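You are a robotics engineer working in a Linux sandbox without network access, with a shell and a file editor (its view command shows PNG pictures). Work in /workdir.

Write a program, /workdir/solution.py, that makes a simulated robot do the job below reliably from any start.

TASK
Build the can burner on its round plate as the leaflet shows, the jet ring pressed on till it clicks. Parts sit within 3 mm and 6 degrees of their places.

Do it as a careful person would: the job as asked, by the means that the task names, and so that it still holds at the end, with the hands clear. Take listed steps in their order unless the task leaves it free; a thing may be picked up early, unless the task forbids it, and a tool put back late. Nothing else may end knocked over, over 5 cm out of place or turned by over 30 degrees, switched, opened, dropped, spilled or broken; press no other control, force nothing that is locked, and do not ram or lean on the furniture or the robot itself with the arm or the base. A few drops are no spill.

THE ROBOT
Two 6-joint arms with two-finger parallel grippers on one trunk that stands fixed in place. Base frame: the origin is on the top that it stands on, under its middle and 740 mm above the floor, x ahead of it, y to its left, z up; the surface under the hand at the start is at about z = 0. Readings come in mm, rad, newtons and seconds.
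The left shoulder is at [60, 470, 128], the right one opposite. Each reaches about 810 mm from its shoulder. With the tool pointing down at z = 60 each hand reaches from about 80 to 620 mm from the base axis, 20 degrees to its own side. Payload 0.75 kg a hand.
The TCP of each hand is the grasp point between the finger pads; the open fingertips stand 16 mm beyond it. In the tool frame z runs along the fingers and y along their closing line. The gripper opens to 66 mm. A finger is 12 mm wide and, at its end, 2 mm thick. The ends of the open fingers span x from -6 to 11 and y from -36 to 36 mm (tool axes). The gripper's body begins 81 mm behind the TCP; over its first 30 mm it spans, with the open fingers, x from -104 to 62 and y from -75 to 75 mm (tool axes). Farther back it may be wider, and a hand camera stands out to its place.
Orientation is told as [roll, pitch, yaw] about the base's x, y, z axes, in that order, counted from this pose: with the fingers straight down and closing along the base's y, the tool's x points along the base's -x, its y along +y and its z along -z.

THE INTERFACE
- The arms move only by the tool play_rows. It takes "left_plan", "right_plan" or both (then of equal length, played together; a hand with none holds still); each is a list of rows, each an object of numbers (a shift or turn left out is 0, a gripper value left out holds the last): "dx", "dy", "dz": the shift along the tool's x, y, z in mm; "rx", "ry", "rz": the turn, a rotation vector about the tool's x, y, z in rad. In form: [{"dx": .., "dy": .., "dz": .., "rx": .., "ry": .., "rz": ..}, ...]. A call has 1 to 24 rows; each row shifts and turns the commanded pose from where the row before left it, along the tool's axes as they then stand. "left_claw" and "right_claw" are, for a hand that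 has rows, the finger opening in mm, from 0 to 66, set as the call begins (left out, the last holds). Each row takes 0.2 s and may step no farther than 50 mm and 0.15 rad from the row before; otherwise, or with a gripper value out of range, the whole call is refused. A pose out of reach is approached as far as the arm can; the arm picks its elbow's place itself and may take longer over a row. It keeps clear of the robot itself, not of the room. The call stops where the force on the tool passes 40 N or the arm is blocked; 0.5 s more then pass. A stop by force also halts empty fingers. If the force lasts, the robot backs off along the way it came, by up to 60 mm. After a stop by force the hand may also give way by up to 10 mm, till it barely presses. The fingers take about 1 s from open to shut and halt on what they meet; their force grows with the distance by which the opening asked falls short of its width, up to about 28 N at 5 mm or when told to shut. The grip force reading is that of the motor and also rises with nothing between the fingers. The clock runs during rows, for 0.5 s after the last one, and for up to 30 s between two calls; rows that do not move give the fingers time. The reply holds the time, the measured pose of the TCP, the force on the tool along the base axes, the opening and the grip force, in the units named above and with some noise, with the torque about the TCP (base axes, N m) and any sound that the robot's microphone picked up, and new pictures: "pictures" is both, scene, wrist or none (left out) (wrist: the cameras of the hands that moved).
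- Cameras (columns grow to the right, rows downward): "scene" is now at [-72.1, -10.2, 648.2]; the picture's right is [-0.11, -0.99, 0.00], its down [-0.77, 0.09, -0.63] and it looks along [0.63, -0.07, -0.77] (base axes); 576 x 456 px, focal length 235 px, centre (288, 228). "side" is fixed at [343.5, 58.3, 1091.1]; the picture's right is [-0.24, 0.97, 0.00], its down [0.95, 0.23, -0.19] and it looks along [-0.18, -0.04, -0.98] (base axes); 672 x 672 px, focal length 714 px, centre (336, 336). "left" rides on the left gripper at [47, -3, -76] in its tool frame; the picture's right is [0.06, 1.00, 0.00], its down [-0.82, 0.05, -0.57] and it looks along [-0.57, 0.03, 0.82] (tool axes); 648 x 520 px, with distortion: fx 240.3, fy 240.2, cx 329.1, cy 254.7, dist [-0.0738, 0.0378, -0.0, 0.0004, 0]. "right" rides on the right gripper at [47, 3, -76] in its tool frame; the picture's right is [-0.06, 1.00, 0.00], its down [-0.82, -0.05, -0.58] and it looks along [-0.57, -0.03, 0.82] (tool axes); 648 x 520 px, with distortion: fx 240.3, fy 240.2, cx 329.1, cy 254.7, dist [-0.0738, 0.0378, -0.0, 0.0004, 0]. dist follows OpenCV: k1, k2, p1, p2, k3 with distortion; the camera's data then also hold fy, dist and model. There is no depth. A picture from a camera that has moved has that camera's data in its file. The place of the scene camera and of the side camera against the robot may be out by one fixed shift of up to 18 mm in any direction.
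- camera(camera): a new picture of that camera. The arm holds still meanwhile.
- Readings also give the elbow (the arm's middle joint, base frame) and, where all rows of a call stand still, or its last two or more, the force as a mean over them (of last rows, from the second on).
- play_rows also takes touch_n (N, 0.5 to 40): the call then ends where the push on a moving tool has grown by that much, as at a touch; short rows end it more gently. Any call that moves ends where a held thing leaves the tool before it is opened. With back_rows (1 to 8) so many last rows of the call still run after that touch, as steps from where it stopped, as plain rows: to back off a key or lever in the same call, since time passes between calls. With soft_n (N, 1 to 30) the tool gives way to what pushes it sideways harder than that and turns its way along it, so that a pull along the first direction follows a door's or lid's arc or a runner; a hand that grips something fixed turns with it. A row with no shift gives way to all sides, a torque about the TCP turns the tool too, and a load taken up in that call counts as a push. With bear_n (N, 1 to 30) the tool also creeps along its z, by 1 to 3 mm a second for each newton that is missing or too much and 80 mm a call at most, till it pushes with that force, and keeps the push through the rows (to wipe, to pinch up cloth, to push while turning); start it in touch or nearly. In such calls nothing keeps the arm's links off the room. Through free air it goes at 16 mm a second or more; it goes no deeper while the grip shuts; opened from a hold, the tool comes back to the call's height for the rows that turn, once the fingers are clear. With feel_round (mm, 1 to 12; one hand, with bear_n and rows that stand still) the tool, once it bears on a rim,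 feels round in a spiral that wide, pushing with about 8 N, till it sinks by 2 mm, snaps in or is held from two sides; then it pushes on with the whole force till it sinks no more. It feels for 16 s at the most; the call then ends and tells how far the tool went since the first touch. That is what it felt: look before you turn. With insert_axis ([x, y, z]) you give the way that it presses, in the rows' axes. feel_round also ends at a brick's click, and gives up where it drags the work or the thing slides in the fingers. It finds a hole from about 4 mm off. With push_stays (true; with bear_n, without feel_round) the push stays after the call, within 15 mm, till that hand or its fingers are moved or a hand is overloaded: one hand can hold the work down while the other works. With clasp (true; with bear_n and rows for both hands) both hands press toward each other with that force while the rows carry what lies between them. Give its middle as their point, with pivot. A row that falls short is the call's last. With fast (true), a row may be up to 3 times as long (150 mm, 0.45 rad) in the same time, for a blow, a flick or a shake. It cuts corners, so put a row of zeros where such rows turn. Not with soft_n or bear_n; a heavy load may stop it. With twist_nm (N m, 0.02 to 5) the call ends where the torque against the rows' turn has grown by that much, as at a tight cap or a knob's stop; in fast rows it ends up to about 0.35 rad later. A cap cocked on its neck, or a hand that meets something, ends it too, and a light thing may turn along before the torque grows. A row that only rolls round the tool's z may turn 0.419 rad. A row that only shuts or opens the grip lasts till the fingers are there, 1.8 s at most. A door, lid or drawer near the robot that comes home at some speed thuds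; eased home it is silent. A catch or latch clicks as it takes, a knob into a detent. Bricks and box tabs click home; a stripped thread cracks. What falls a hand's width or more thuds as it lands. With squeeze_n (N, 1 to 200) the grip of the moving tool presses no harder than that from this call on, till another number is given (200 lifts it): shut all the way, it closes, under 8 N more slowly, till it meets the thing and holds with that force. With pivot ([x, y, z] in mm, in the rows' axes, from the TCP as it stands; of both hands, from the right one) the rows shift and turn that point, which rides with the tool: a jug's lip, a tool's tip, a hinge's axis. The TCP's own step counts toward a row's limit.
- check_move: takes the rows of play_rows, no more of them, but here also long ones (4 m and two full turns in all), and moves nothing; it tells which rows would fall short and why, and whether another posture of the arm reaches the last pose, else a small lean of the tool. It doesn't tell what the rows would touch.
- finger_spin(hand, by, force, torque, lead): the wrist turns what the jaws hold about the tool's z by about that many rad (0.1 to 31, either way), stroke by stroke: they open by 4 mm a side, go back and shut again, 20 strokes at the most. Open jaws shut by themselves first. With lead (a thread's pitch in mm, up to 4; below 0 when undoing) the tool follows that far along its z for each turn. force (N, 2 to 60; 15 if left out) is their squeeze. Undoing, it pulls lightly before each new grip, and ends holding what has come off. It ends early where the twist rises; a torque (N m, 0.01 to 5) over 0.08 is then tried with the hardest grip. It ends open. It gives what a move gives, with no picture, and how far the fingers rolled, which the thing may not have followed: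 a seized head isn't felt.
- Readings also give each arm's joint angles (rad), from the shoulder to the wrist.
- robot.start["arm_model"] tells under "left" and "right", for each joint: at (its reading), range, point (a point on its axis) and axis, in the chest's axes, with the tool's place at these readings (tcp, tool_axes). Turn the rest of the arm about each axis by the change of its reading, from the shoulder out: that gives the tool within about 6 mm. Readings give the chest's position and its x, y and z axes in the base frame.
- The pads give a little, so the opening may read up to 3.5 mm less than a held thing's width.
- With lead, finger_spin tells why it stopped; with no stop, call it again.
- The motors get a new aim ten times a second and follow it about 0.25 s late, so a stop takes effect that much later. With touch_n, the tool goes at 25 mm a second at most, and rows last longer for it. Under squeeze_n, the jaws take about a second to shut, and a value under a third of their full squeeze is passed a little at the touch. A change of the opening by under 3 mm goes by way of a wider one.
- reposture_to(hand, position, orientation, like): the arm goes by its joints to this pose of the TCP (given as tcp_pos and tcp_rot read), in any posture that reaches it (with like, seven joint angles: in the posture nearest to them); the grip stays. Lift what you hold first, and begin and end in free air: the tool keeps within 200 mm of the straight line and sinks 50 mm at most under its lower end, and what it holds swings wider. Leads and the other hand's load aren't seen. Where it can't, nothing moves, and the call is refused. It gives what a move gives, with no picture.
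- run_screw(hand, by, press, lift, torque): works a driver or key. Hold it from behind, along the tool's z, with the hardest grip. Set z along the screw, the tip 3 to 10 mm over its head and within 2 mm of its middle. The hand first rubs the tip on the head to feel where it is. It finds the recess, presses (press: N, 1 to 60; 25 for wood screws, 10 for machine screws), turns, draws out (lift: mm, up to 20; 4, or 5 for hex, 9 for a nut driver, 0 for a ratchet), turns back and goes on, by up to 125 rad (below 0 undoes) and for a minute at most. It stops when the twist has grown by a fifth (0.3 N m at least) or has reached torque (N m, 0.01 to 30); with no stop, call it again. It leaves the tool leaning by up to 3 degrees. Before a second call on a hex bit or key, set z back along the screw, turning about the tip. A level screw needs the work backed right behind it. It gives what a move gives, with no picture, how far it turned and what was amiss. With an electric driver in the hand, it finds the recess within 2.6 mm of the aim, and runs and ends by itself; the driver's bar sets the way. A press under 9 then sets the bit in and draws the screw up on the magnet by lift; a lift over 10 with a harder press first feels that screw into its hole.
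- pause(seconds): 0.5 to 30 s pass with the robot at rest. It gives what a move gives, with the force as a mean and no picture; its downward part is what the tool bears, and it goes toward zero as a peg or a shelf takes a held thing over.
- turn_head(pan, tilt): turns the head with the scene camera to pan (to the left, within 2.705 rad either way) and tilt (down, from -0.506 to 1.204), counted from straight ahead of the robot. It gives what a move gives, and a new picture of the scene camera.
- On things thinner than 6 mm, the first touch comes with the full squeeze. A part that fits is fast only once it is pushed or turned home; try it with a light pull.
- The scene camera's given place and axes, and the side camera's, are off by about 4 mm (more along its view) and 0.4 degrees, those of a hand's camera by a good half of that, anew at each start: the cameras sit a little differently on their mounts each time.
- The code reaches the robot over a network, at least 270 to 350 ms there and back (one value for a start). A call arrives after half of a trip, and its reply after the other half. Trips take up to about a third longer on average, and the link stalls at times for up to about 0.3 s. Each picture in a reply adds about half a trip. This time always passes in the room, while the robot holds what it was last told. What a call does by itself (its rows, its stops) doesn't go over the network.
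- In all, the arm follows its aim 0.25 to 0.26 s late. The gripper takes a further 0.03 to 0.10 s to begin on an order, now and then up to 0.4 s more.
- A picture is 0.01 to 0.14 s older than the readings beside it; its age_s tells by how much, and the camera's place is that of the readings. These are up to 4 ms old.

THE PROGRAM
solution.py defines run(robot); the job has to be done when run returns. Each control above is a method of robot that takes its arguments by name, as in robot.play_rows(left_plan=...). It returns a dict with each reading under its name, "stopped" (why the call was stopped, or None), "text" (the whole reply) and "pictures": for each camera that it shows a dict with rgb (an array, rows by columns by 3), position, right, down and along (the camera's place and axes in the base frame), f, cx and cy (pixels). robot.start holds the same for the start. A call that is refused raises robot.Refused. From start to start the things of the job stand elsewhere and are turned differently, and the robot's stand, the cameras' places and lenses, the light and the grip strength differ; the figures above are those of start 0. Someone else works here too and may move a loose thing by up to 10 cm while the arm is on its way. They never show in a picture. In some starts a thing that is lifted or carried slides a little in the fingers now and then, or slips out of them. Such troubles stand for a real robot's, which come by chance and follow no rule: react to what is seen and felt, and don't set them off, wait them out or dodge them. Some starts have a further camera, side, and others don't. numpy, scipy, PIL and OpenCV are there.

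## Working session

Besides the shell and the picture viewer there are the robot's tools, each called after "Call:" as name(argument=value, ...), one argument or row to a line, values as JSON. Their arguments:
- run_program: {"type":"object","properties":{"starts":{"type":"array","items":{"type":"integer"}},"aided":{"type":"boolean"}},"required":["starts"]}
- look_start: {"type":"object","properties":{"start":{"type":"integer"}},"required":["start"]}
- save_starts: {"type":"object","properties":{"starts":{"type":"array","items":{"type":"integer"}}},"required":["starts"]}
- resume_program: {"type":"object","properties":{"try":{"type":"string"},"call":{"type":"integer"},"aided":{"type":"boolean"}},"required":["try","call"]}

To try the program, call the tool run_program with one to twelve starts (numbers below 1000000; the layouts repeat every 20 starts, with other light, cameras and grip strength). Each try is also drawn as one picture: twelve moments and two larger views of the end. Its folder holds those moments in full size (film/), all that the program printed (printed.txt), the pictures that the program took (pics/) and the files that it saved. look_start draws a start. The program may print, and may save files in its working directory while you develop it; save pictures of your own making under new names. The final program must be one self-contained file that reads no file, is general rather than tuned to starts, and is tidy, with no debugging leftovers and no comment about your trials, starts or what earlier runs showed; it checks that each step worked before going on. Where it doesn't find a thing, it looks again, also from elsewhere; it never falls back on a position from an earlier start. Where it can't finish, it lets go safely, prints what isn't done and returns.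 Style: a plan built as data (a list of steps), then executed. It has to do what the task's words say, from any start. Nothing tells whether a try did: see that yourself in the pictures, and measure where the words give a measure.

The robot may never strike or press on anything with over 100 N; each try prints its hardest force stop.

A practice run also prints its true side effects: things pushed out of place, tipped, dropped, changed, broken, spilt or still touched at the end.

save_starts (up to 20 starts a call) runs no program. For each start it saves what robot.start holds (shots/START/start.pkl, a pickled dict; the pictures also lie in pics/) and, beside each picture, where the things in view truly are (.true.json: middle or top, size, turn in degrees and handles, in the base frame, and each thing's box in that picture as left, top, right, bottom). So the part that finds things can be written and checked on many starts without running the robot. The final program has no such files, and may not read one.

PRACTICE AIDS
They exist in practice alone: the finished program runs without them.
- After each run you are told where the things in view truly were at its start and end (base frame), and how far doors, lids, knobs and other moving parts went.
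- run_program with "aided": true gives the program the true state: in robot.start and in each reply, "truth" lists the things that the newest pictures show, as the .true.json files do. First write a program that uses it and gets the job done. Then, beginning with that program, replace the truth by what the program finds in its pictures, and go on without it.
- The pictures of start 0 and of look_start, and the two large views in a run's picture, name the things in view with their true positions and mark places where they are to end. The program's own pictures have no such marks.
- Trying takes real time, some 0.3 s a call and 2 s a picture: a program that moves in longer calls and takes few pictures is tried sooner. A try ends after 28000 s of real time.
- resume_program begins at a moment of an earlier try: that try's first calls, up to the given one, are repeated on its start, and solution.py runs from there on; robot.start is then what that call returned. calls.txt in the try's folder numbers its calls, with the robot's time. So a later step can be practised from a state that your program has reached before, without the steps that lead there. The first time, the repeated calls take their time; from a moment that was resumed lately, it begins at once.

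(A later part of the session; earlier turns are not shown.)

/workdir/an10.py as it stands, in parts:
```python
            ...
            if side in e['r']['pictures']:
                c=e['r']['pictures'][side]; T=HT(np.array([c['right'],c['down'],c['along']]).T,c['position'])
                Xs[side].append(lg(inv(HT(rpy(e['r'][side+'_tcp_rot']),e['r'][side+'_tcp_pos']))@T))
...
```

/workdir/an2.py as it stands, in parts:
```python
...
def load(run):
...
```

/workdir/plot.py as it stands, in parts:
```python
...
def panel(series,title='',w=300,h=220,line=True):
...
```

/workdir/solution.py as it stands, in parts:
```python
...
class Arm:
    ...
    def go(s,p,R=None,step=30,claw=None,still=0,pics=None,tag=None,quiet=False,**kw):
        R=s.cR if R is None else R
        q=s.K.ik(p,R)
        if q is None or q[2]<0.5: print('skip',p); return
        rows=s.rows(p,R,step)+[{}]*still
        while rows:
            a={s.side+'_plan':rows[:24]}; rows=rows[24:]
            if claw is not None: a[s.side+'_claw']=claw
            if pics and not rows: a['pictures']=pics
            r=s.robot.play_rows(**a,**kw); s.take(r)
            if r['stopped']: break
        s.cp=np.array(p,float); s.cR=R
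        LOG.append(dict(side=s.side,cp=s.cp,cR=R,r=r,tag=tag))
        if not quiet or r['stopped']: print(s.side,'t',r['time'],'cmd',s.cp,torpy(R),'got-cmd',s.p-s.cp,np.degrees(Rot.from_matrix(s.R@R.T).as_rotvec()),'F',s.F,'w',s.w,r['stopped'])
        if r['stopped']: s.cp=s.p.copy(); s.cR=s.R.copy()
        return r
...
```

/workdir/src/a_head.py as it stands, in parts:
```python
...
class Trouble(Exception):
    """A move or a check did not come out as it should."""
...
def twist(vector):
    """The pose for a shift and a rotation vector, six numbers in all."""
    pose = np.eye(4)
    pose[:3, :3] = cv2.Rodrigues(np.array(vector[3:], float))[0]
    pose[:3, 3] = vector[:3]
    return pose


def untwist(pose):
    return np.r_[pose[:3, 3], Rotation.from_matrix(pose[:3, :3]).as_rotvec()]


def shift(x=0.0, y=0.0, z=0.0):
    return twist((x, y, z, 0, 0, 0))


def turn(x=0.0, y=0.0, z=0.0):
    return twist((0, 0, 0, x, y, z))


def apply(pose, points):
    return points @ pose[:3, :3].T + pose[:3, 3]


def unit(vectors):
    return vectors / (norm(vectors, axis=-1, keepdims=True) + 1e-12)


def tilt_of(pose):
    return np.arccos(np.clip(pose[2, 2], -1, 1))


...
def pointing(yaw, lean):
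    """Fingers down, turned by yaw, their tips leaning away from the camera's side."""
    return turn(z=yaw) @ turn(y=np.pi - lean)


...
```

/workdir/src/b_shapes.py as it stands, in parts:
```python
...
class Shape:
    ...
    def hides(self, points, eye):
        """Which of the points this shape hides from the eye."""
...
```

View /workdir/v/a.png

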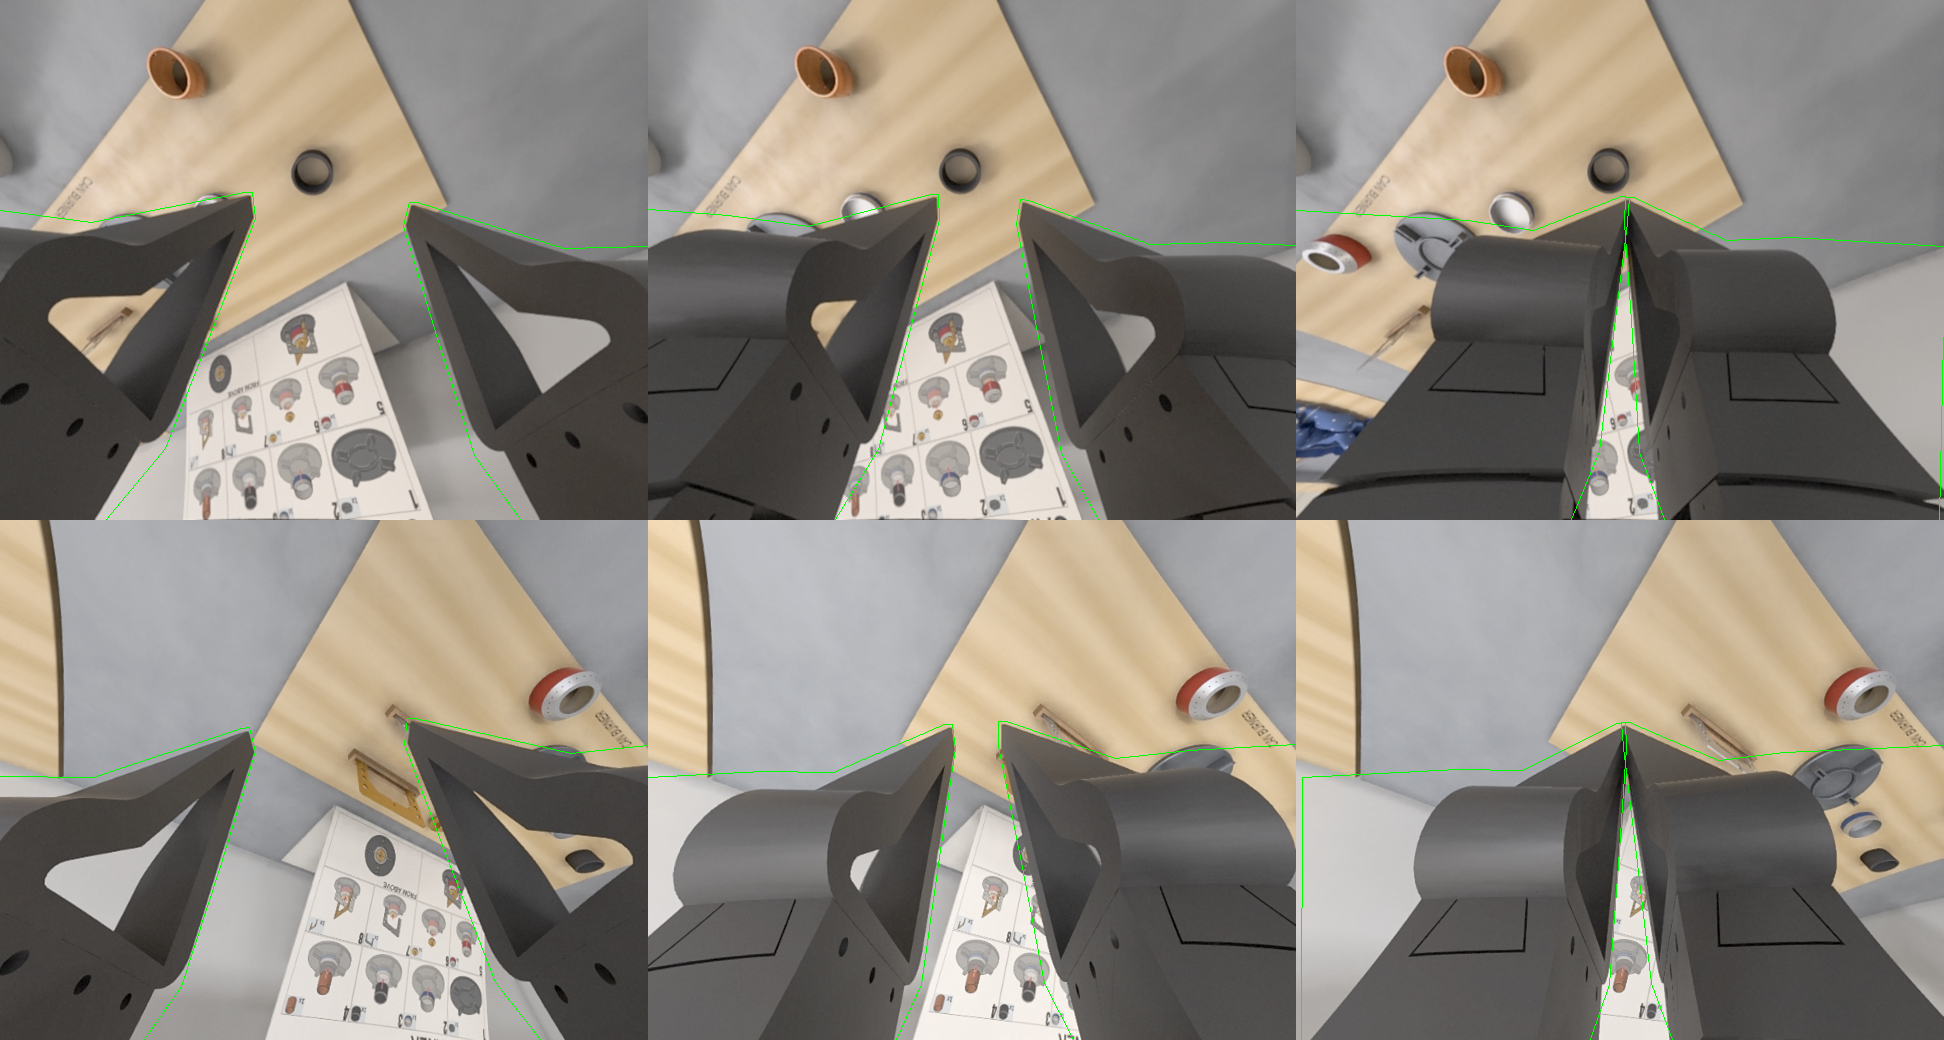

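```bash
cd /workdir && cat > src/c_vision.py <<'E'
# ---------------------------------------------------------------- vision

DIRECTIONS = 8
WIDE, NARROW = (7, 4, 2.5, 1.5), (3.5, 2, 1.5)


class View:
    """One picture with its camera's pose, and with what stands in its way."""

    def __init__(self, picture):
        self.rgb = np.asarray(picture["rgb"])
        self.image = cv2.GaussianBlur(self.rgb.astype(np.float32), (0, 0), 0.7)
        self.focal = np.array([picture["f"], picture.get("fy", picture["f"])])
        self.middle = np.array([picture["cx"], picture["cy"]])
        self.lens = picture.get("dist", (0, 0, 0, 0, 0))
        axes = np.array([picture[key] for key in ("right", "down", "along")]).T
        self.pose = twist([*picture["position"], *Rotation.from_matrix(axes).as_rotvec()])
        self.clear = np.zeros(self.rgb.shape[:2], np.uint8)
        self.clear[4:-4, 4:-4] = 1
        self.blockers = []
        self.grain = 0.6 + 2 * np.median(norm(np.diff(self.image[::4], axis=1), axis=2))
        self.maps = {}

    def project(self, points):
        local = apply(inv(self.pose), points)
        x, y = np.clip(local[:, :2] / np.maximum(local[:, 2:], 1), -4, 4).T
        k1, k2, p1, p2, _ = self.lens
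        r2 = x * x + y * y
        gain = 1 + k1 * r2 + k2 * r2 * r2 + 2 * p1 * y + 2 * p2 * x
        return np.c_[x * gain + p2 * r2, y * gain + p1 * r2] * self.focal + self.middle

    def eye(self, pose):
        return (inv(pose) @ self.pose)[:3, 3]

    def shows(self, shape, pose, points):
        """Which of these points of a shape the picture should show."""
        placed = apply(pose, points)
        column, row = np.clip(self.project(placed), 0, np.array(self.clear.shape[::-1]) - 1).T
        shown = self.clear[row.astype(int), column.astype(int)] > 0
        for other, where in [(shape, pose), *self.blockers]:
            shown[shown] = ~other.hides(apply(inv(where), placed[shown]), self.eye(where))
        return shown

    def shown_edges(self, shape, pose):
        edges = shape.edges(self.eye(pose))
        return edges[self.shows(shape, pose, edges[:, :3])]

    def trace(self, edges, pose):
        """The pixels of these edges, and their normals in the picture."""
        pixels = self.project(apply(pose, edges[:, :3]))
        along = unit(self.project(apply(pose, edges[:, :3] + 0.1 * edges[:, 3:])) - pixels)
        return pixels, along[:, ::-1] * (-1, 1)

    def crossings(self, pixels, normals, reach):
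        """The edges that cross each normal: how far off they lie, and how plain they are (0..1)."""
        steps = np.arange(-reach - 1, reach + 1.01, 0.5)
        grid = pixels[:, None] + steps[:, None] * normals[:, None]
        aside = (normals[:, ::-1] * (1, -1))[:, None]
        lanes = [cv2.remap(self.image, (grid + k * aside).astype(np.float32), None, cv2.INTER_CUBIC,
                           borderMode=cv2.BORDER_REPLICATE) for k in (-1, 0, 1)]
        profile = sum(lanes) / 3
        slope = norm(profile[:, 2:] - profile[:, :-2], axis=2)
        skew = norm(lanes[2] - lanes[0], axis=2)[:, 2:-2] / 2
        before, here, after = slope[:, :-2], slope[:, 1:-1], slope[:, 2:]
        peak = (here > before) & (here >= after)
        offsets = steps[2:-2] + peak * (before - after) / np.minimum(before - 2 * here + after, -1e-6) / 4
        return offsets, peak * self.plainness(here, skew)

    def plainness(self, slope, skew):
        return slope ** 2 / (slope ** 2 + (2.5 * skew) ** 2 + self.grain * slope + self.grain ** 2)

    def edge_maps(self, slack):
        """For each direction, how plainly an edge runs within slack pixels of each pixel."""
        if slack not in self.maps:
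            dx, dy = (cv2.Scharr(self.image, -1, k, 1 - k, scale=1 / 32) for k in (1, 0))
            xx, xy, yy = (dx * dx).sum(2), (dx * dy).sum(2), (dy * dy).sum(2)
            angles = np.arange(DIRECTIONS, dtype=np.float32) * np.float32(np.pi / DIRECTIONS)
            slopes = [np.sqrt(np.abs(xx * cos * cos + 2 * xy * cos * sin + yy * sin * sin))
                      for cos, sin in zip(np.cos(angles), np.sin(angles))]
            kernel = np.ones((2 * slack - 1,) * 2, np.uint8)
            self.maps[slack] = [
                cv2.dilate(cv2.GaussianBlur(self.plainness(slope, slopes[k - DIRECTIONS // 2]),
                                            (0, 0), 0.8), kernel) for k, slope in enumerate(slopes)]
        return self.maps[slack]


@dataclass
class Sighting:
    """A fitted pose; quality is the share of the expected edges that the pictures confirm."""
    pose: np.ndarray
    quality: float = 0.0
    points: int = 0
    information: np.ndarray = None


def fit(shape, views, guess, spread, reaches=WIDE, start=None):
    """Moves a shape till its edges lie on those in the views; spread is the doubt about guess."""
    pose = guess if start is None else start
    prior = np.diag(1 / np.square(spread))
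    for reach in reaches:
        if reach in (reaches[0], reaches[-2]):
            shown = [(view, view.shown_edges(shape, pose)) for view in views]
        found = []
        for view, edges in shown:
            if len(edges) > 10:
                pixels, normals = view.trace(edges, pose)
                slopes = [((view.project(apply(pose @ twist(1e-4 * way), edges[:, :3])) - pixels)
                           * normals).sum(1) * 1e4 for way in np.eye(6)]
                found.append((np.transpose(slopes), *view.crossings(pixels, normals, reach)))
        if not found:
            return Sighting(guess)
        slopes, offsets, plainness = map(np.vstack, zip(*found))
        rows = np.arange(len(slopes))
        away, step = untwist(inv(guess) @ pose), np.zeros(6)
        for width in reach * np.array([1, 0.8, 0.6, 0.5, 0.5]):
            trust = plainness / (1 + ((offsets - (slopes @ step)[:, None]) / width) ** 2) ** 2
            best = trust.argmax(1)
            weighted = slopes.T * trust[rows, best] / (1 + width) ** 2
            information = weighted @ slopes
            step = np.linalg.solve(information + prior, weighted @ offsets[rows, best] - prior @ away)
        pose = pose @ twist(step)
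    hits = plainness * np.exp(-(offsets - (slopes @ step)[:, None]) ** 2)
    return Sighting(pose, hits.max(1).mean(), len(rows), information)


def gather(layers, pixels, reach):
    """The mean of the layers, each read at its pixel, for every shift of up to reach pixels."""
    size = (2 * reach + 1,) * 2
    return sum(cv2.getRectSubPix(layer, size, tuple(pixel))
               for layer, pixel in zip(layers, pixels)) / len(pixels)


def slide(shape, view, pose, reach, slack=2):
    """Slides a shape level, by up to reach pixels, to where the picture suits it best."""
    edges = view.shown_edges(shape, pose)
    if len(edges) < 30:
        return Sighting(pose)
    pixels, normals = view.trace(edges, pose)
    directions = np.round(np.arctan2(normals[:, 1], normals[:, 0]) * DIRECTIONS / np.pi).astype(int)
    maps = view.edge_maps(slack)
    score = gather([maps[k % DIRECTIONS] for k in directions], pixels, reach)
    _, best, _, place = cv2.minMaxLoc(score)
    corners = view.project(apply(pose, shape.centre) + np.eye(3, k=-1))
    move = np.linalg.solve((corners[1:] - corners[0]).T, np.subtract(place, reach))
    return Sighting(shift(*move) @ pose, best, len(edges))


def best_of(sightings):
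    return max(sightings, key=lambda sighting: sighting.quality)


def search(shape, view, guesses, reach, spread, keep=4):
    """The best fit of a shape near any of the guessed poses."""
    slid = sorted((slide(shape, view, guess, reach) for guess in guesses), key=lambda s: -s.quality)
    return best_of(fit(shape, [view], found.pose, spread) for found in slid[:keep])
E
cat > src/d_arm.py <<'E'
# ---------------------------------------------------------------- arms

UPPER_ARM, FOREARM, HAND, CRANK = 305.85, 300.0, 199.7, 0.19595
LOWEST = np.array([-2.9, -1.7, 0.52, -2.6, 0.2, -2.9])
HIGHEST = np.array([2.9, 1.17, 2.9, 2.6, 2.12, 2.9])
CAMERA_MOUNTS = {"left": twist((46.925, -2.872, -77.054, -0.4905, -0.4616, 1.4596)),
                 "right": twist((46.937, 2.928, -75.855, -0.4689, -0.4983, 1.5743))}
FINGER_OUTLINE = np.array([(-26, 5, -58), (-17.5, 3, -30), (-2, -0.7, 16.5), (9.5, -0.7, 16.5),
                           (9.5, 2.5, 16.5), (19, 22, -30), (22, 60, -38), (-26, 60, -70)])
FULLY_OPEN = 66.0


class Arm:
    """One arm. Its poses are true ones: the motors' readings plus the calibrated offsets."""

    def __init__(self, robot, side):
        self.robot, self.side = robot, side
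        self.sign = 1 if side == "left" else -1
        self.shoulder = np.array([60.0, 470.0 * self.sign, 128.1])
        self.home = shift(260, 390 * self.sign, 220) @ pointing(-25 * DEG * self.sign, 0)
        self.mount = CAMERA_MOUNTS[side]
        self.offsets, self.trim, self.heading = np.zeros((3, 6))
        self.read(robot.start)
        self.command = self.forward(self.motors)

    @property
    def angles(self):
        return self.motors + self.offsets

    @property
    def tool(self):
        return self.forward(self.angles)

    def forward(self, angles):
        swing, lift, elbow, roll, bend, spin = angles
        return (twist((*self.shoulder, 0, 0, swing)) @ turn(y=lift + CRANK)
                @ twist((0, 0, UPPER_ARM, 0, elbow - CRANK, 0)) @ twist((0, 0, FOREARM, 0, 0, roll))
                @ turn(y=bend) @ twist((0, 0, HAND, 0, 0, spin)))

    def inverse(self, pose, longest=np.inf):
        """The joint angles for a pose, its wrist drawn in level to the longest reach allowed."""
        x, y, z = pose[:3, 3] - HAND * pose[:3, 2] - self.shoulder
        out = min(np.hypot(x, y), np.sqrt(longest ** 2 - z * z))
        cosine = (out * out + z * z - UPPER_ARM ** 2 - FOREARM ** 2) / (2 * UPPER_ARM * FOREARM)
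        fold = np.arccos(np.clip(cosine, -1, 1))
        lift = np.arctan2(out, z) - np.arctan2(FOREARM * np.sin(fold), UPPER_ARM + FOREARM * cosine)
        swing = np.arctan2(y, x)
        wrist = turn(y=-lift - fold) @ turn(z=-swing) @ pose
        return np.array([swing, lift - CRANK, fold + CRANK, np.arctan2(wrist[1, 2], wrist[0, 2]),
                         tilt_of(wrist), np.arctan2(wrist[2, 1], -wrist[2, 0])])

    def room(self, pose):
        """How far the tightest joint is from its end at this pose; below 0 it is out of reach."""
        angles = self.inverse(pose)
        return min((angles - LOWEST).min(), (HIGHEST - angles).min())

    def bearing(self, point):
        return np.arctan2(point[1] - self.shoulder[1], point[0] - self.shoulder[0])

    def read(self, reply):
        self.reply = reply
        self.opening = reply[f"{self.side}_gripper_width"]
        picture = (reply.get("pictures") or {}).get(self.side)
        if picture is None:
            rotation = Rotation.from_euler("xyz", reply[f"{self.side}_tcp_rot"]).as_rotvec()
            self.motors = self.inverse(twist([*reply[f"{self.side}_tcp_pos"], *rotation]) @ turn(y=np.pi))
            return
        self.view = View(picture)
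        self.motors = self.inverse(self.view.pose @ inv(CAMERA_MOUNTS[self.side]))
        self.view.pose = self.tool @ self.mount
        self.view.clear[470:] = 0
        for sign in (-1, 1):
            outline = apply(self.tool, (FINGER_OUTLINE + (0, self.opening / 2, 0)) * (1, sign, 1))
            cv2.fillPoly(self.view.clear, [self.view.project(outline).astype(np.int32)], 0)

    def lead(self, angles):
        """How far the motors' aim must lie beyond these angles, against weight and friction."""
        upper, fore = np.sin(angles[1] + CRANK), np.sin(angles[1] + angles[2])
        sag = np.array([0, -2 - 6 * upper, 0, 0, 0, 0])
        play = np.array([1 + upper, 6 + 8 * abs(upper), 3 + 4 * abs(fore), 2, 2, 2])
        return self.trim + (sag + self.heading * play) / 1000

    def follow(self, path, opening=None, look=False, free=True, rest=2, **options):
        """Plays a list of joint angles. In free air the miss at its end trims later moves."""
        rows, anchor = [], self.angles
        for angles in path:
            moving = np.abs(angles - anchor) > 0.0007
            self.heading = np.where(moving, np.sign(angles - anchor), self.heading)
            anchor = np.where(moving, angles, anchor)
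            command = self.forward(angles - self.offsets + self.lead(angles))
            rows += self.rows_to(command)
        rows += [{}] * rest
        if opening is not None:
            options[f"{self.side}_claw"] = float(min(opening, FULLY_OPEN))
        while rows:
            options[f"{self.side}_plan"], rows = rows[:24], rows[24:]
            if look and not rows:
                options["pictures"] = "wrist"
            self.read(self.robot.play_rows(**options))
            if self.reply["stopped"] or "out of reach" in self.reply["text"]:
                self.command = self.forward(self.motors)
                raise Trouble(f"the {self.side} arm stopped: {self.reply['stopped'] or 'out of reach'}")
        if free and len(path):
            self.trim += 0.8 * np.clip(path[-1] - self.angles, -0.012, 0.012)

    def rows_to(self, command):
        """The rows that take the commanded pose to this one."""
        whole = untwist(inv(self.command) @ command)
        rows = []
        for remaining in range(int(max(norm(whole[:3]) / 48, norm(whole[3:]) / 0.145)) + 1, 0, -1):
            step = untwist(inv(self.command) @ command) / remaining
            rows.append(dict(zip(("dx", "dy", "dz", "rx", "ry", "rz"), step.tolist())))
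            self.command = self.command @ twist(step)
        return rows

    def straight(self, start, end, pace):
        """Joint angles along the straight way between two poses, pace mm apart."""
        whole = untwist(inv(start) @ end)
        count = int(max(norm(whole[:3]), 200 * norm(whole[3:])) / pace) + 1
        return [self.inverse(start @ twist(whole * (k + 1) / count), 600) for k in range(count)]

    def sweep(self, start, end):
        """Joint angles in even steps between two postures."""
        count = int((np.abs(end - start) / (0.06, 0.06, 0.1, 0.11, 0.11, 0.11)).max()) + 1
        return list(np.linspace(start, end, count + 1)[1:])

    def move(self, pose, pace=8.0, **options):
        self.follow(self.straight(self.tool, pose, pace), **options)

    def set_fingers(self, opening, **options):
        self.follow([], opening, rest=6, **options)

    def reset(self):
        """Goes home by the joints, which also makes the commanded pose known."""
        orientation = Rotation.from_matrix((self.home @ turn(y=np.pi))[:3, :3]).as_euler("xyz")
        self.read(self.robot.reposture_to(hand=self.side, position=self.home[:3, 3].tolist(),
                                          orientation=orientation.tolist()))
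        self.command, self.trim = self.home, np.zeros(6)
E
cat > build.py <<'E'
import sys,glob
# usage: build.py [extra files appended]   (-core: leave out the job)
args=sys.argv[1:]
files=sorted(glob.glob('src/?_*.py'))
if '-core' in args: args.remove('-core'); files=files[:4]
out='solution.py'
if '-o' in args: i=args.index('-o'); out=args[i+1]; del args[i:i+2]
open(out,'w').write('\n\n'.join(open(f).read() for f in files+args))
E
cat > t1.py <<'E'
np.set_printoptions(precision=2,suppress=True,linewidth=200)
def run(robot):
    L,R=Arm(robot,'left'),Arm(robot,'right')
    for A in L,R:
        A.reset(); print(A.reply['text'][:700] if A is L else '', (A.motors-A.inverse(A.home))*1000)
    rng=np.random.default_rng(0)
    for A,c in ((R,(300,30)),(L,(250,280))):
        def go(T,**k):
            A.move(T,look=True,**k); print(T[:3,3],'err',A.tool[:3,3]-T[:3,3],'q',(A.angles-A.inverse(T))*1000,'h',A.heading.astype(int),'trim',(A.trim*1000).round())
        Rr=pointing(A.bearing(c),15*DEG)
        A.follow(A.sweep(A.angles,A.inverse(shift(*c,170)@Rr)))
        for z in 140,125,118,115,115,115,112,110,130,130,122,115: go(shift(*c,z)@Rr)
        for k in range(8): go(shift(*(c+rng.normal(0,1,2)),114-k*(k>3))@Rr)
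        A.follow(A.sweep(A.angles,A.inverse(A.home)))
E
python3 build.py -core t1.py
```

```text
(no output)
```

Call:
run_program(
  starts=[1],
)

```text
start 1: the program ran to its end; ended at 89 s after 46 calls; force stops 0; side effects: none; picture: runs/006_start1/film.png
truly, at the start (base frame, mm): blue fuel cup middle [385.0, -42.0, 18.0], turned 84.0 degrees; black felt wick middle [339.0, 301.0, 22.0], turned -51.0 degrees; copper inner wall middle [213.0, 198.0, 26.0], turned 108.0 degrees; brass filler plug middle [156.0, 10.0, 19.0], turned 16.0 degrees; steel pot support middle [305.0, -170.0, 48.0], turned -90.0 degrees; brass pot support middle [380.0, -170.0, 48.0], turned -90.0 degrees; red jet ring middle [207.0, -233.0, 24.0], turned -112.0 degrees; can burner board middle [294.0, 30.0, 12.0], turned -90.0 degrees; steel priming plate middle [259.0, 30.0, 20.0], turned -90.0 degrees; can burner leaflet middle [566.0, 35.0, 133.0], turned -89.0 degrees
truly, at the end (base frame, mm): blue fuel cup middle [385.0, -42.0, 18.0], turned 84.0 degrees; black felt wick middle [339.0, 301.0, 22.0], turned -51.0 degrees; copper inner wall middle [213.0, 198.0, 26.0], turned 108.0 degrees; brass filler plug middle [156.0, 10.0, 19.0], turned 16.0 degrees; steel pot support middle [305.0, -170.0, 48.0], turned -90.0 degrees; brass pot support middle [380.0, -170.0, 48.0], turned -90.0 degrees; red jet ring middle [207.0, -233.0, 24.0], turned -112.0 degrees; teal pack towel middle [115.0, -712.0, 21.0], its own corners [[211.0, -631.0, 1.0], [186.0, -705.0, 1.0], [75.0, -814.0, 18.0], [132.0, -641.0, 7.0]], 22% lying open; steel priming plate middle [259.0, 30.0, 20.0], turned -90.0 degrees; blue bandana middle [420.0, -718.0, 25.0],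 its own corners [[476.0, -678.0, 38.0], [563.0, -693.0, 8.0], [307.0, -696.0, 91.0], [291.0, -755.0, 0.0]], 21% lying open; can burner board middle [294.0, 30.0, 12.0], turned -90.0 degrees
 -7. -7.  2. -5. -4.]
[250. 280. 118.] err [-0.56  0.79  0.12] q [ 1.55 -4.65  3.51 -1.59 -0.46  4.52] h [-1  1  1  1 -1 -1] trim [-4. -4. -9.  3. -4. -8.]
[250. 280. 115.] err [ 0.87 -0.68 -0.46] q [ 1.52  4.51 -1.83 -1.77 -2.99  5.05] h [-1  1  1  1 -1 -1] trim [ -6.  -7.  -8.   4.  -2. -12.]
[250. 280. 115.] err [0.19 0.38 0.  ] q [ -3.5   -2.11   2.16   8.65  -2.62 -14.48] h [-1 -1  1  1  1 -1] trim [ -3.  -6. -10.  -3.   0.  -2.]
[250. 280. 115.] err [ 0.38 -0.35  0.11] q [ 3.47  0.74 -0.67 -5.85 -1.63  2.95] h [ 1  1 -1 -1  1  1] trim [-6. -6. -9.  2.  2. -4.]
[250. 280. 112.] err [ 0.06  0.96 -0.74] q [ 2.11 -0.5   2.94  1.05 -1.5  -3.43] h [-1  1  1  1 -1 -1] trim [ -7.  -6. -11.   1.   3.  -2.]
[250. 280. 110.] err [-1.44 -0.16 -0.71] q [-0.85  2.93 -1.22 -5.86  6.41 12.62] h [-1  1  1 -1 -1  1] trim [ -7.  -8. -10.   6.  -2. -11.]
[250. 280. 130.] err [1.46 0.16 2.55] q [-0.25 -5.95 -2.7   7.43 -0.71 -9.09] h [ 1 -1 -1  1  1 -1] trim [-6. -3. -8. -0. -2. -4.]
[250. 280. 130.] err [-0.19  0.37  0.04] q [ 0.58 -1.73  1.26 -0.17  0.12  0.38] h [ 1  1  1 -1  1  1] trim [-7. -2. -9.  0. -2. -4.]
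[250. 280. 122.] err [ 0.35 -0.59  0.62] q [-0.55  3.41 -5.45 -0.13  5.11 -0.83] h [ 1  1  1 -1 -1  1] trim [-6. -5. -5.  0. -6. -4.]
[250. 280. 115.] err [ 0.12 -0.58 -0.21] q [-1.17  4.28 -3.27 -0.05  2.47 -1.37] h [ 1  1  1 -1 -1  1] trim [-5. -8. -2.  0. -8. -2.]
[249.46 279.68 114.  ] err [-0.29  0.47 -0.38] q [ 1.02 -1.39  2.49 -0.92 -1.17  1.36] h [-1 -1  1  1 -1 -1] trim [-6. -7. -4.  1. -7. -4.]
[250.41 281.04 114.  ] err [-0.48 -1.62  2.31] q [-6.02 -6.32 -1.7   0.84 -0.97 -3.18] h [ 1 -1 -1 -1  1  1] trim [-1. -2. -3.  0. -6. -1.]
[249.87 281.37 114.  ] err [-0.86  1.27 -1.49] q [ 1.54 -0.19  4.72 -0.72  0.1  -2.71] h [ 1  1  1 -1  1  1] trim [-3. -2. -7.  1. -6.  1.]
[249.33 280.35 114.  ] err [-0.08  0.71 -1.29] q [0.41 3.01 1.42 2.18 0.33 2.61] h [-1  1 -1  1  1 -1] trim [-3. -4. -8. -1. -7. -1.]
[250.9  280.09 110.  ] err [ 0.67 -1.26 -0.19] q [-3.39  4.43 -2.6   3.25 -3.19 -0.42] h [ 1  1  1 -1 -1  1] trim [-0. -8. -6. -4. -4. -1.]
[249.26 279.08 109.  ] err [ 0.88  0.67 -0.11] q [ 5.17  0.02  0.62 -1.92 -1.8   2.64] h [-1 -1  1 -1 -1 -1] trim [-4. -8. -6. -2. -3. -3.]
[249.54 280.22 108.  ] err [-0.22  0.27 -0.03] q [ 0.92 -0.81  0.64 -1.4   0.81 -1.79] h [-1 -1  1 -1 -1  1] trim [-5. -7. -7. -1. -3. -1.]
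[248.99 279.79 107.  ] err [ 0.02  0.67 -1.01] q [ 3.97  1.26  2.37 -3.81 -1.7   9.16] h [-1  1  1  1 -1 -1] trim [-8. -8. -9.  2. -2. -9.]
```

```bash
cd /workdir && head -c 4800 runs/006_start1/printed.txt
```

```text
time: 2.4
left_tcp_pos: [260.4, 389.3, 216.9]
left_tcp_rot: [-0.003, 0.019, -0.44]
left_contact_force: [7.4, -2.9, 4.0]
left_wrist_torque: [0.22, 0.26, 0.03]
left_gripper_width: 65.9
left_grasp_force: 0.0
left_joint angles: [0.38, -0.459, 0.0, 2.053, 0.002, 1.569, -0.059]
left_elbow: [-14.1, 499.9, 423.0]
right_tcp_pos: [305.4, -176.7, 289.5]
right_tcp_rot: [-0.011, 0.009, 0.002]
right_contact_force: [2.0, 2.7, 2.2]
right_wrist_torque: [-0.2, 0.0, -0.04]
right_gripper_width: 65.9
right_grasp_force: 0.0
right_joint angles: [0.873, 0.115, 0.0, 1.22, 0.002, 1.82, 0.871]
right_elbow: [120.0, -398.0, 419.2]
chest position: [-0.3, -0.1, 128.1]
chest axes: [[1.0, 0.0, 0.0], [0.0, 1.0, 0.0], [0.0, 0 [-0.59 15.35 -0.68 -1.88  4.47  3.08]
 [ 0.06 14.62 -1.82 -1.    6.17  3.4 ]
[300.  30. 140.] err [ 3.01 -0.65 -2.78] q [-4.9   7.07 -3.32 -1.45  0.34 -7.  ] h [-1 -1  1 -1 -1 -1] trim [ -0. -14.  -3.   0.  -5.  -1.]
[300.  30. 125.] err [ 1.32 -1.   -0.1 ] q [-3.38 -0.4   0.81  1.32  0.76 -5.61] h [ 1 -1  1  1 -1  1] trim [  3. -14.  -4.  -1.  -5.   4.]
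[300.  30. 118.] err [-1.74 -0.56 -0.58] q [ 3.49 -3.83  8.27 -3.27 -3.44  1.92] h [ 1  1  1 -1 -1  1] trim [ -0. -11. -10.   2.  -3.   2.]
[300.  30. 115.] err [ 0.7   0.27 -0.18] q [-0.46  2.94 -4.55 -1.42  2.57 -2.86] h [-1  1 -1  1 -1 -1] trim [  0. -13.  -6.   3.  -5.   5.]
[300.  30. 115.] err [ 0.68  0.5  -0.82] q [-0.71  1.17  1.33  0.01 -5.57  2.43] h [-1 -1  1  1 -1  1] trim [  1. -14.  -8.   3.  -0.   3.]
[300.  30. 115.] err [0.07 0.67 0.84] q [-0.62  2.27 -6.76  3.12  4.93 -1.65] h [ 1 -1 -1  1  1 -1] trim [  1. -16.  -2.   1.  -4.   4.]
[300.  30. 112.] err [-0.6  -0.59 -2.5 ] q [ -0.29  -1.68  11.39   2.45 -10.06  -1.72] h [ 1 -1  1 -1 -1  1] trim [  1. -14. -11.  -1.   4.   5.]
[300.  30. 110.] err [-0.28 -0.29  1.67] q [ 0.41 -1.33 -3.67 -0.54  6.74  0.2 ] h [ 1  1 -1 -1  1  1] trim [  1. -13.  -8.  -1.  -1.   5.]
[300.  30. 130.] err [ 0.17  0.14 -3.72] q [ 0.11  5.89  1.73 -0.84 -3.04  0.04] h [ 1 -1 -1 -1  1  1] trim [  1. -18. -10.  -0.   1.   5.]
[300.  30. 130.] err [-0.03 -0.04  0.  ] q [ 0.27  2.99 -5.79 -0.76  7.05  0.2 ] h [ 1 -1 -1  1  1  1] trim [  1. -20.  -5.   0.  -5.   5.]
[300.  30. 122.] err [-0.94 -0.15  0.72] q [-0.02 -3.08  2.94  4.3  -0.65 -0.35] h [ 1  1  1  1 -1  1] trim [  1. -18.  -7.  -3.  -4.   5.]
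[300.  30. 115.] err [-0.31  0.24  2.61] q [ 0.18 -4.93  0.46  1.53 -0.68 -0.43] h [ 1  1  1 -1 -1  1] trim [  1. -14.  -8.  -4.  -4.   6.]
[300.13  29.87 114.  ] err [-0.53  0.75  1.  ] q [ 1.06 -2.39  1.57  1.18 -4.11  0.6 ] h [ 1  1  1 -1 -1  1] trim [ -0. -12.  -9.  -5.  -0.   5.]
[300.64  30.1  114.  ] err [ 1.26 -0.29 -0.32] q [ 0.74  1.64 -1.75 -9.18  0.58 -0.32] h [-1  1 -1 -1  1 -1] trim [ -1. -13.  -8.   2.  -1.   5.]
[299.46  30.36 114.  ] err [ 0.95 -0.24 -0.66] q [-1.79  2.6  -2.54  0.16  1.96  5.36] h [ 1 -1  1  1 -1  1] trim [  1. -15.  -6.   2.  -2.   1.]
[301.3   30.95 114.  ] err [-0.54 -1.12 -0.55] q [-1.07 -3.15  6.89  3.24 -1.83 -3.75] h [-1  1 -1  1  1 -1] trim [  1. -13. -11.  -1.  -1.   4.]
[299.3   28.73 110.  ] err [ 0.85  0.31 -1.18] q [-1.83  4.98 -4.87  2.08  2.33 -3.67] h [ 1 -1  1 -1 -1  1] trim [  3. -17.  -7.  -2.  -3.   7.]
[299.38  30.04 109.  ] err [0.94 0.35 0.68] q [-1.33 -0.91  0.06  0.23 -3.72 -3.01] h [ 1 -1 -1 -1 -1  1] trim [  4. -16.  -7.  -3.   0.   9.]
[297.67  29.78 108.  ] err [0.35 0.62 1.75] q [ 0.01  0.75 -7.01 -0.35  5.15 -1.68] h [ 1 -1  1 -1 -1  1] trim [  4. -17.  -2.  -2.  -4.  11.]
[298.75  29.27 107.  ] err [-1.14  0.01  0.59] q [ 2.07 -0.19 -2.18 -0.61  5.29  0.63] h [-1 -1  1  1 -1 -1] trim [  2. -17.   0.  -2.  -8.  10.]
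[250. 280. 140.] err [-1.11  0.84 -1.83] q [-0.14  0.51  5.08 -0.9  -0.37  0.97] h [-1  1  1  1 -1 -1] trim [ -3. -10.  -4.   1.  -5.  -1.]
[250. 280. 125.] err [-0.49  0.51 -0.02] q [ 0.64 -3.15  2.7  -1.02 -0.51  3.91] h [-1  1  1  1 -1 -1] trim [-3. -7. -7.  2. -5. -4.]
[250. 280. 118.] err [-0.56  0.79  0.12] q [ 1.55 -4.65  3.51 -1.59 -0.46  4.52] h [-1  1  1  1 -1 -1] trim [-4. -4. -9.  3. -4. -8.]
[250. 280. 115.] err [ 0.87 -0.68 -0.46] q [ 1.52  4.51 -1.83 -1.77 -2.99  5.05] h [-1  1  1  1 -1 -1] trim [ -6.  -7.  -8.   4.  -2. -12.]
[250. 280. 115.] err [0.19 0.38 0.  ] q [ -3.5   -2.11   2.16   8.65  -2.62 -14.48] h [-1 -1  1  1  1 -1] trim [ -3.  -6. -10.  -3.   0.  -2.]
[250. 280. 115.] err [ 0.38 -0.35  0.11] q [ 3.47  0.74 -0.67 -5.85 -1.63  2.95] h [ 1  1 -1 -1  1  1] trim [-6. -6. -9.  2.  2. -4.]
[250. 280. 112.] err [ 0.06  0.96 -0.74] q [ 2.11 -0.5   2.94  1.05 -1.5  -3.43] h [-1  1  1  1 -1 -1] trim [ -7.  -6. -11.   1.   3.  -2.]
[250. 280. 110.] err [-1.44 -0.16 -0.71] q [-0.85  2.93 -1.22 -5.86  6.41 12.62] h [-1  1  1 -1 -1  1] trim [ -7.  -8. -10.   6.  -2. -11.]
[250. 280. 130.] err [1.46 0.16 2.55] q [-0.25 -5.95 -2.7   7.43 -0.71 -
```

```bash
cd /workdir && cat > t1.py <<'E'
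import pickle
def run(robot):
    L,R=Arm(robot,'left'),Arm(robot,'right')
    for A in L,R: A.reset()
    log=[]
    A=R;c=(300,30)
    q0=A.inverse(shift(*c,120)@pointing(A.bearing(c),15*DEG))
    A.follow(A.sweep(A.angles,q0))
    def go(d,rest=2):
        rows=A.rows_to(A.forward(q0+d/1000))+[{}]*rest
        A.read(robot.play_rows(right_plan=rows,pictures='wrist'))
        log.append((d,(A.motors-q0)*1000,A.reply['time'],A.reply['right_joint angles']))
    sc=np.array([1,3,2,1,1,1.])
    seq=list(range(0,13))+[12]*3+list(range(11,-13,-1))+[-12]*3+list(range(-11,4))+[9,15,15,15,9,3,-3,-3,-3,3,-3,3,-3]
    for k in seq: go(sc*k)
    pickle.dump(log,open('log.pkl','wb'))
E
python3 build.py -core t1.py
```

```text
(no output)
```

Call:
run_program(
  starts=[1,3],
)

```text
start 1: the program ran to its end; ended at 128 s after 74 calls; force stops 0; side effects: none; picture: runs/007_start1/film.png
truly, at the start (base frame, mm): blue fuel cup middle [385.0, -42.0, 18.0], turned 84.0 degrees; black felt wick middle [339.0, 301.0, 22.0], turned -51.0 degrees; copper inner wall middle [213.0, 198.0, 26.0], turned 108.0 degrees; brass filler plug middle [156.0, 10.0, 19.0], turned 16.0 degrees; steel pot support middle [305.0, -170.0, 48.0], turned -90.0 degrees; brass pot support middle [380.0, -170.0, 48.0], turned -90.0 degrees; red jet ring middle [207.0, -233.0, 24.0], turned -112.0 degrees; can burner board middle [294.0, 30.0, 12.0], turned -90.0 degrees; steel priming plate middle [259.0, 30.0, 20.0], turned -90.0 degrees; can burner leaflet middle [566.0, 35.0, 133.0], turned -89.0 degrees
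truly, at the end (base frame, mm): blue fuel cup middle [385.0, -42.0, 18.0], turned 84.0 degrees; black felt wick middle [339.0, 301.0, 22.0], turned -51.0 degrees; copper inner wall middle [213.0, 198.0, 26.0], turned 108.0 degrees; brass filler plug middle [156.0, 10.0, 19.0], turned 16.0 degrees; steel pot support middle [305.0, -170.0, 48.0], turned -90.0 degrees; brass pot support middle [380.0, -170.0, 48.0], turned -90.0 degrees; red jet ring middle [207.0, -233.0, 24.0], turned -112.0 degrees; steel priming plate middle [259.0, 30.0, 20.0], turned -90.0 degrees; can burner board middle [294.0, 30.0, 12.0], turned -90.0 degrees; can burner leaflet middle [566.0, 35.0, 133.0], turned -89.0 degrees

start 3: the program ran to its end; ended at 126 s after 74 calls; force stops 0; side effects: none; picture: runs/007_start3/film.png
truly, at the start (base frame, mm): blue fuel cup middle [150.0, 141.0, 9.0], turned 158.0 degrees; black felt wick middle [370.0, 279.0, 22.0], turned 89.0 degrees; copper inner wall middle [341.0, 348.0, 26.0], turned 104.0 degrees; brass filler plug middle [180.0, -110.0, 14.0], turned 51.0 degrees; steel pot support middle [355.0, -170.0, 48.0], turned -90.0 degrees; brass pot support middle [430.0, -170.0, 48.0], turned -90.0 degrees; red jet ring middle [160.0, 35.0, 15.0], turned -71.0 degrees; steel priming plate middle [309.0, 30.0, 20.0], turned -90.0 degrees; can burner board middle [344.0, 30.0, 12.0], turned -90.0 degrees; can burner leaflet middle [610.0, -46.0, 133.0], turned -89.0 degrees
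truly, at the end (base frame, mm): blue fuel cup middle [150.0, 141.0, 9.0], turned 158.0 degrees; black felt wick middle [370.0, 279.0, 22.0], turned 89.0 degrees; copper inner wall middle [341.0, 348.0, 26.0], turned 104.0 degrees; brass filler plug middle [180.0, -110.0, 14.0], turned 51.0 degrees; steel pot support middle [355.0, -170.0, 48.0], turned -90.0 degrees; brass pot support middle [430.0, -170.0, 48.0], turned -90.0 degrees; red jet ring middle [160.0, 35.0, 15.0], turned -71.0 degrees; steel priming plate middle [309.0, 30.0, 20.0], turned -90.0 degrees; can burner board middle [344.0, 30.0, 12.0], turned -90.0 degrees; can burner leaflet middle [610.0, -46.0, 133.0], turned -89.0 degrees
```

```bash
cd /workdir && python3 - <<'E'
from res import *
ims=[]
for s in 1,3:
    L=pickle.load(open(f'runs/007_start{s}/log.pkl','rb'))
    C=np.array([l[0] for l in L]);Q=np.array([l[1] for l in L])
    for j in range(6): ims.append(panel([(C[:55,j],Q[:55,j]),(C[55:,j],Q[55:,j])],f'q{j}',320,260))
    for j in range(6): ims.append(panel([(np.arange(len(C)),Q[:,j]-C[:,j])],f'q-c{j}',320,260))
grid(ims,6,'v/a.png')
E
```

```text
(no output)
```

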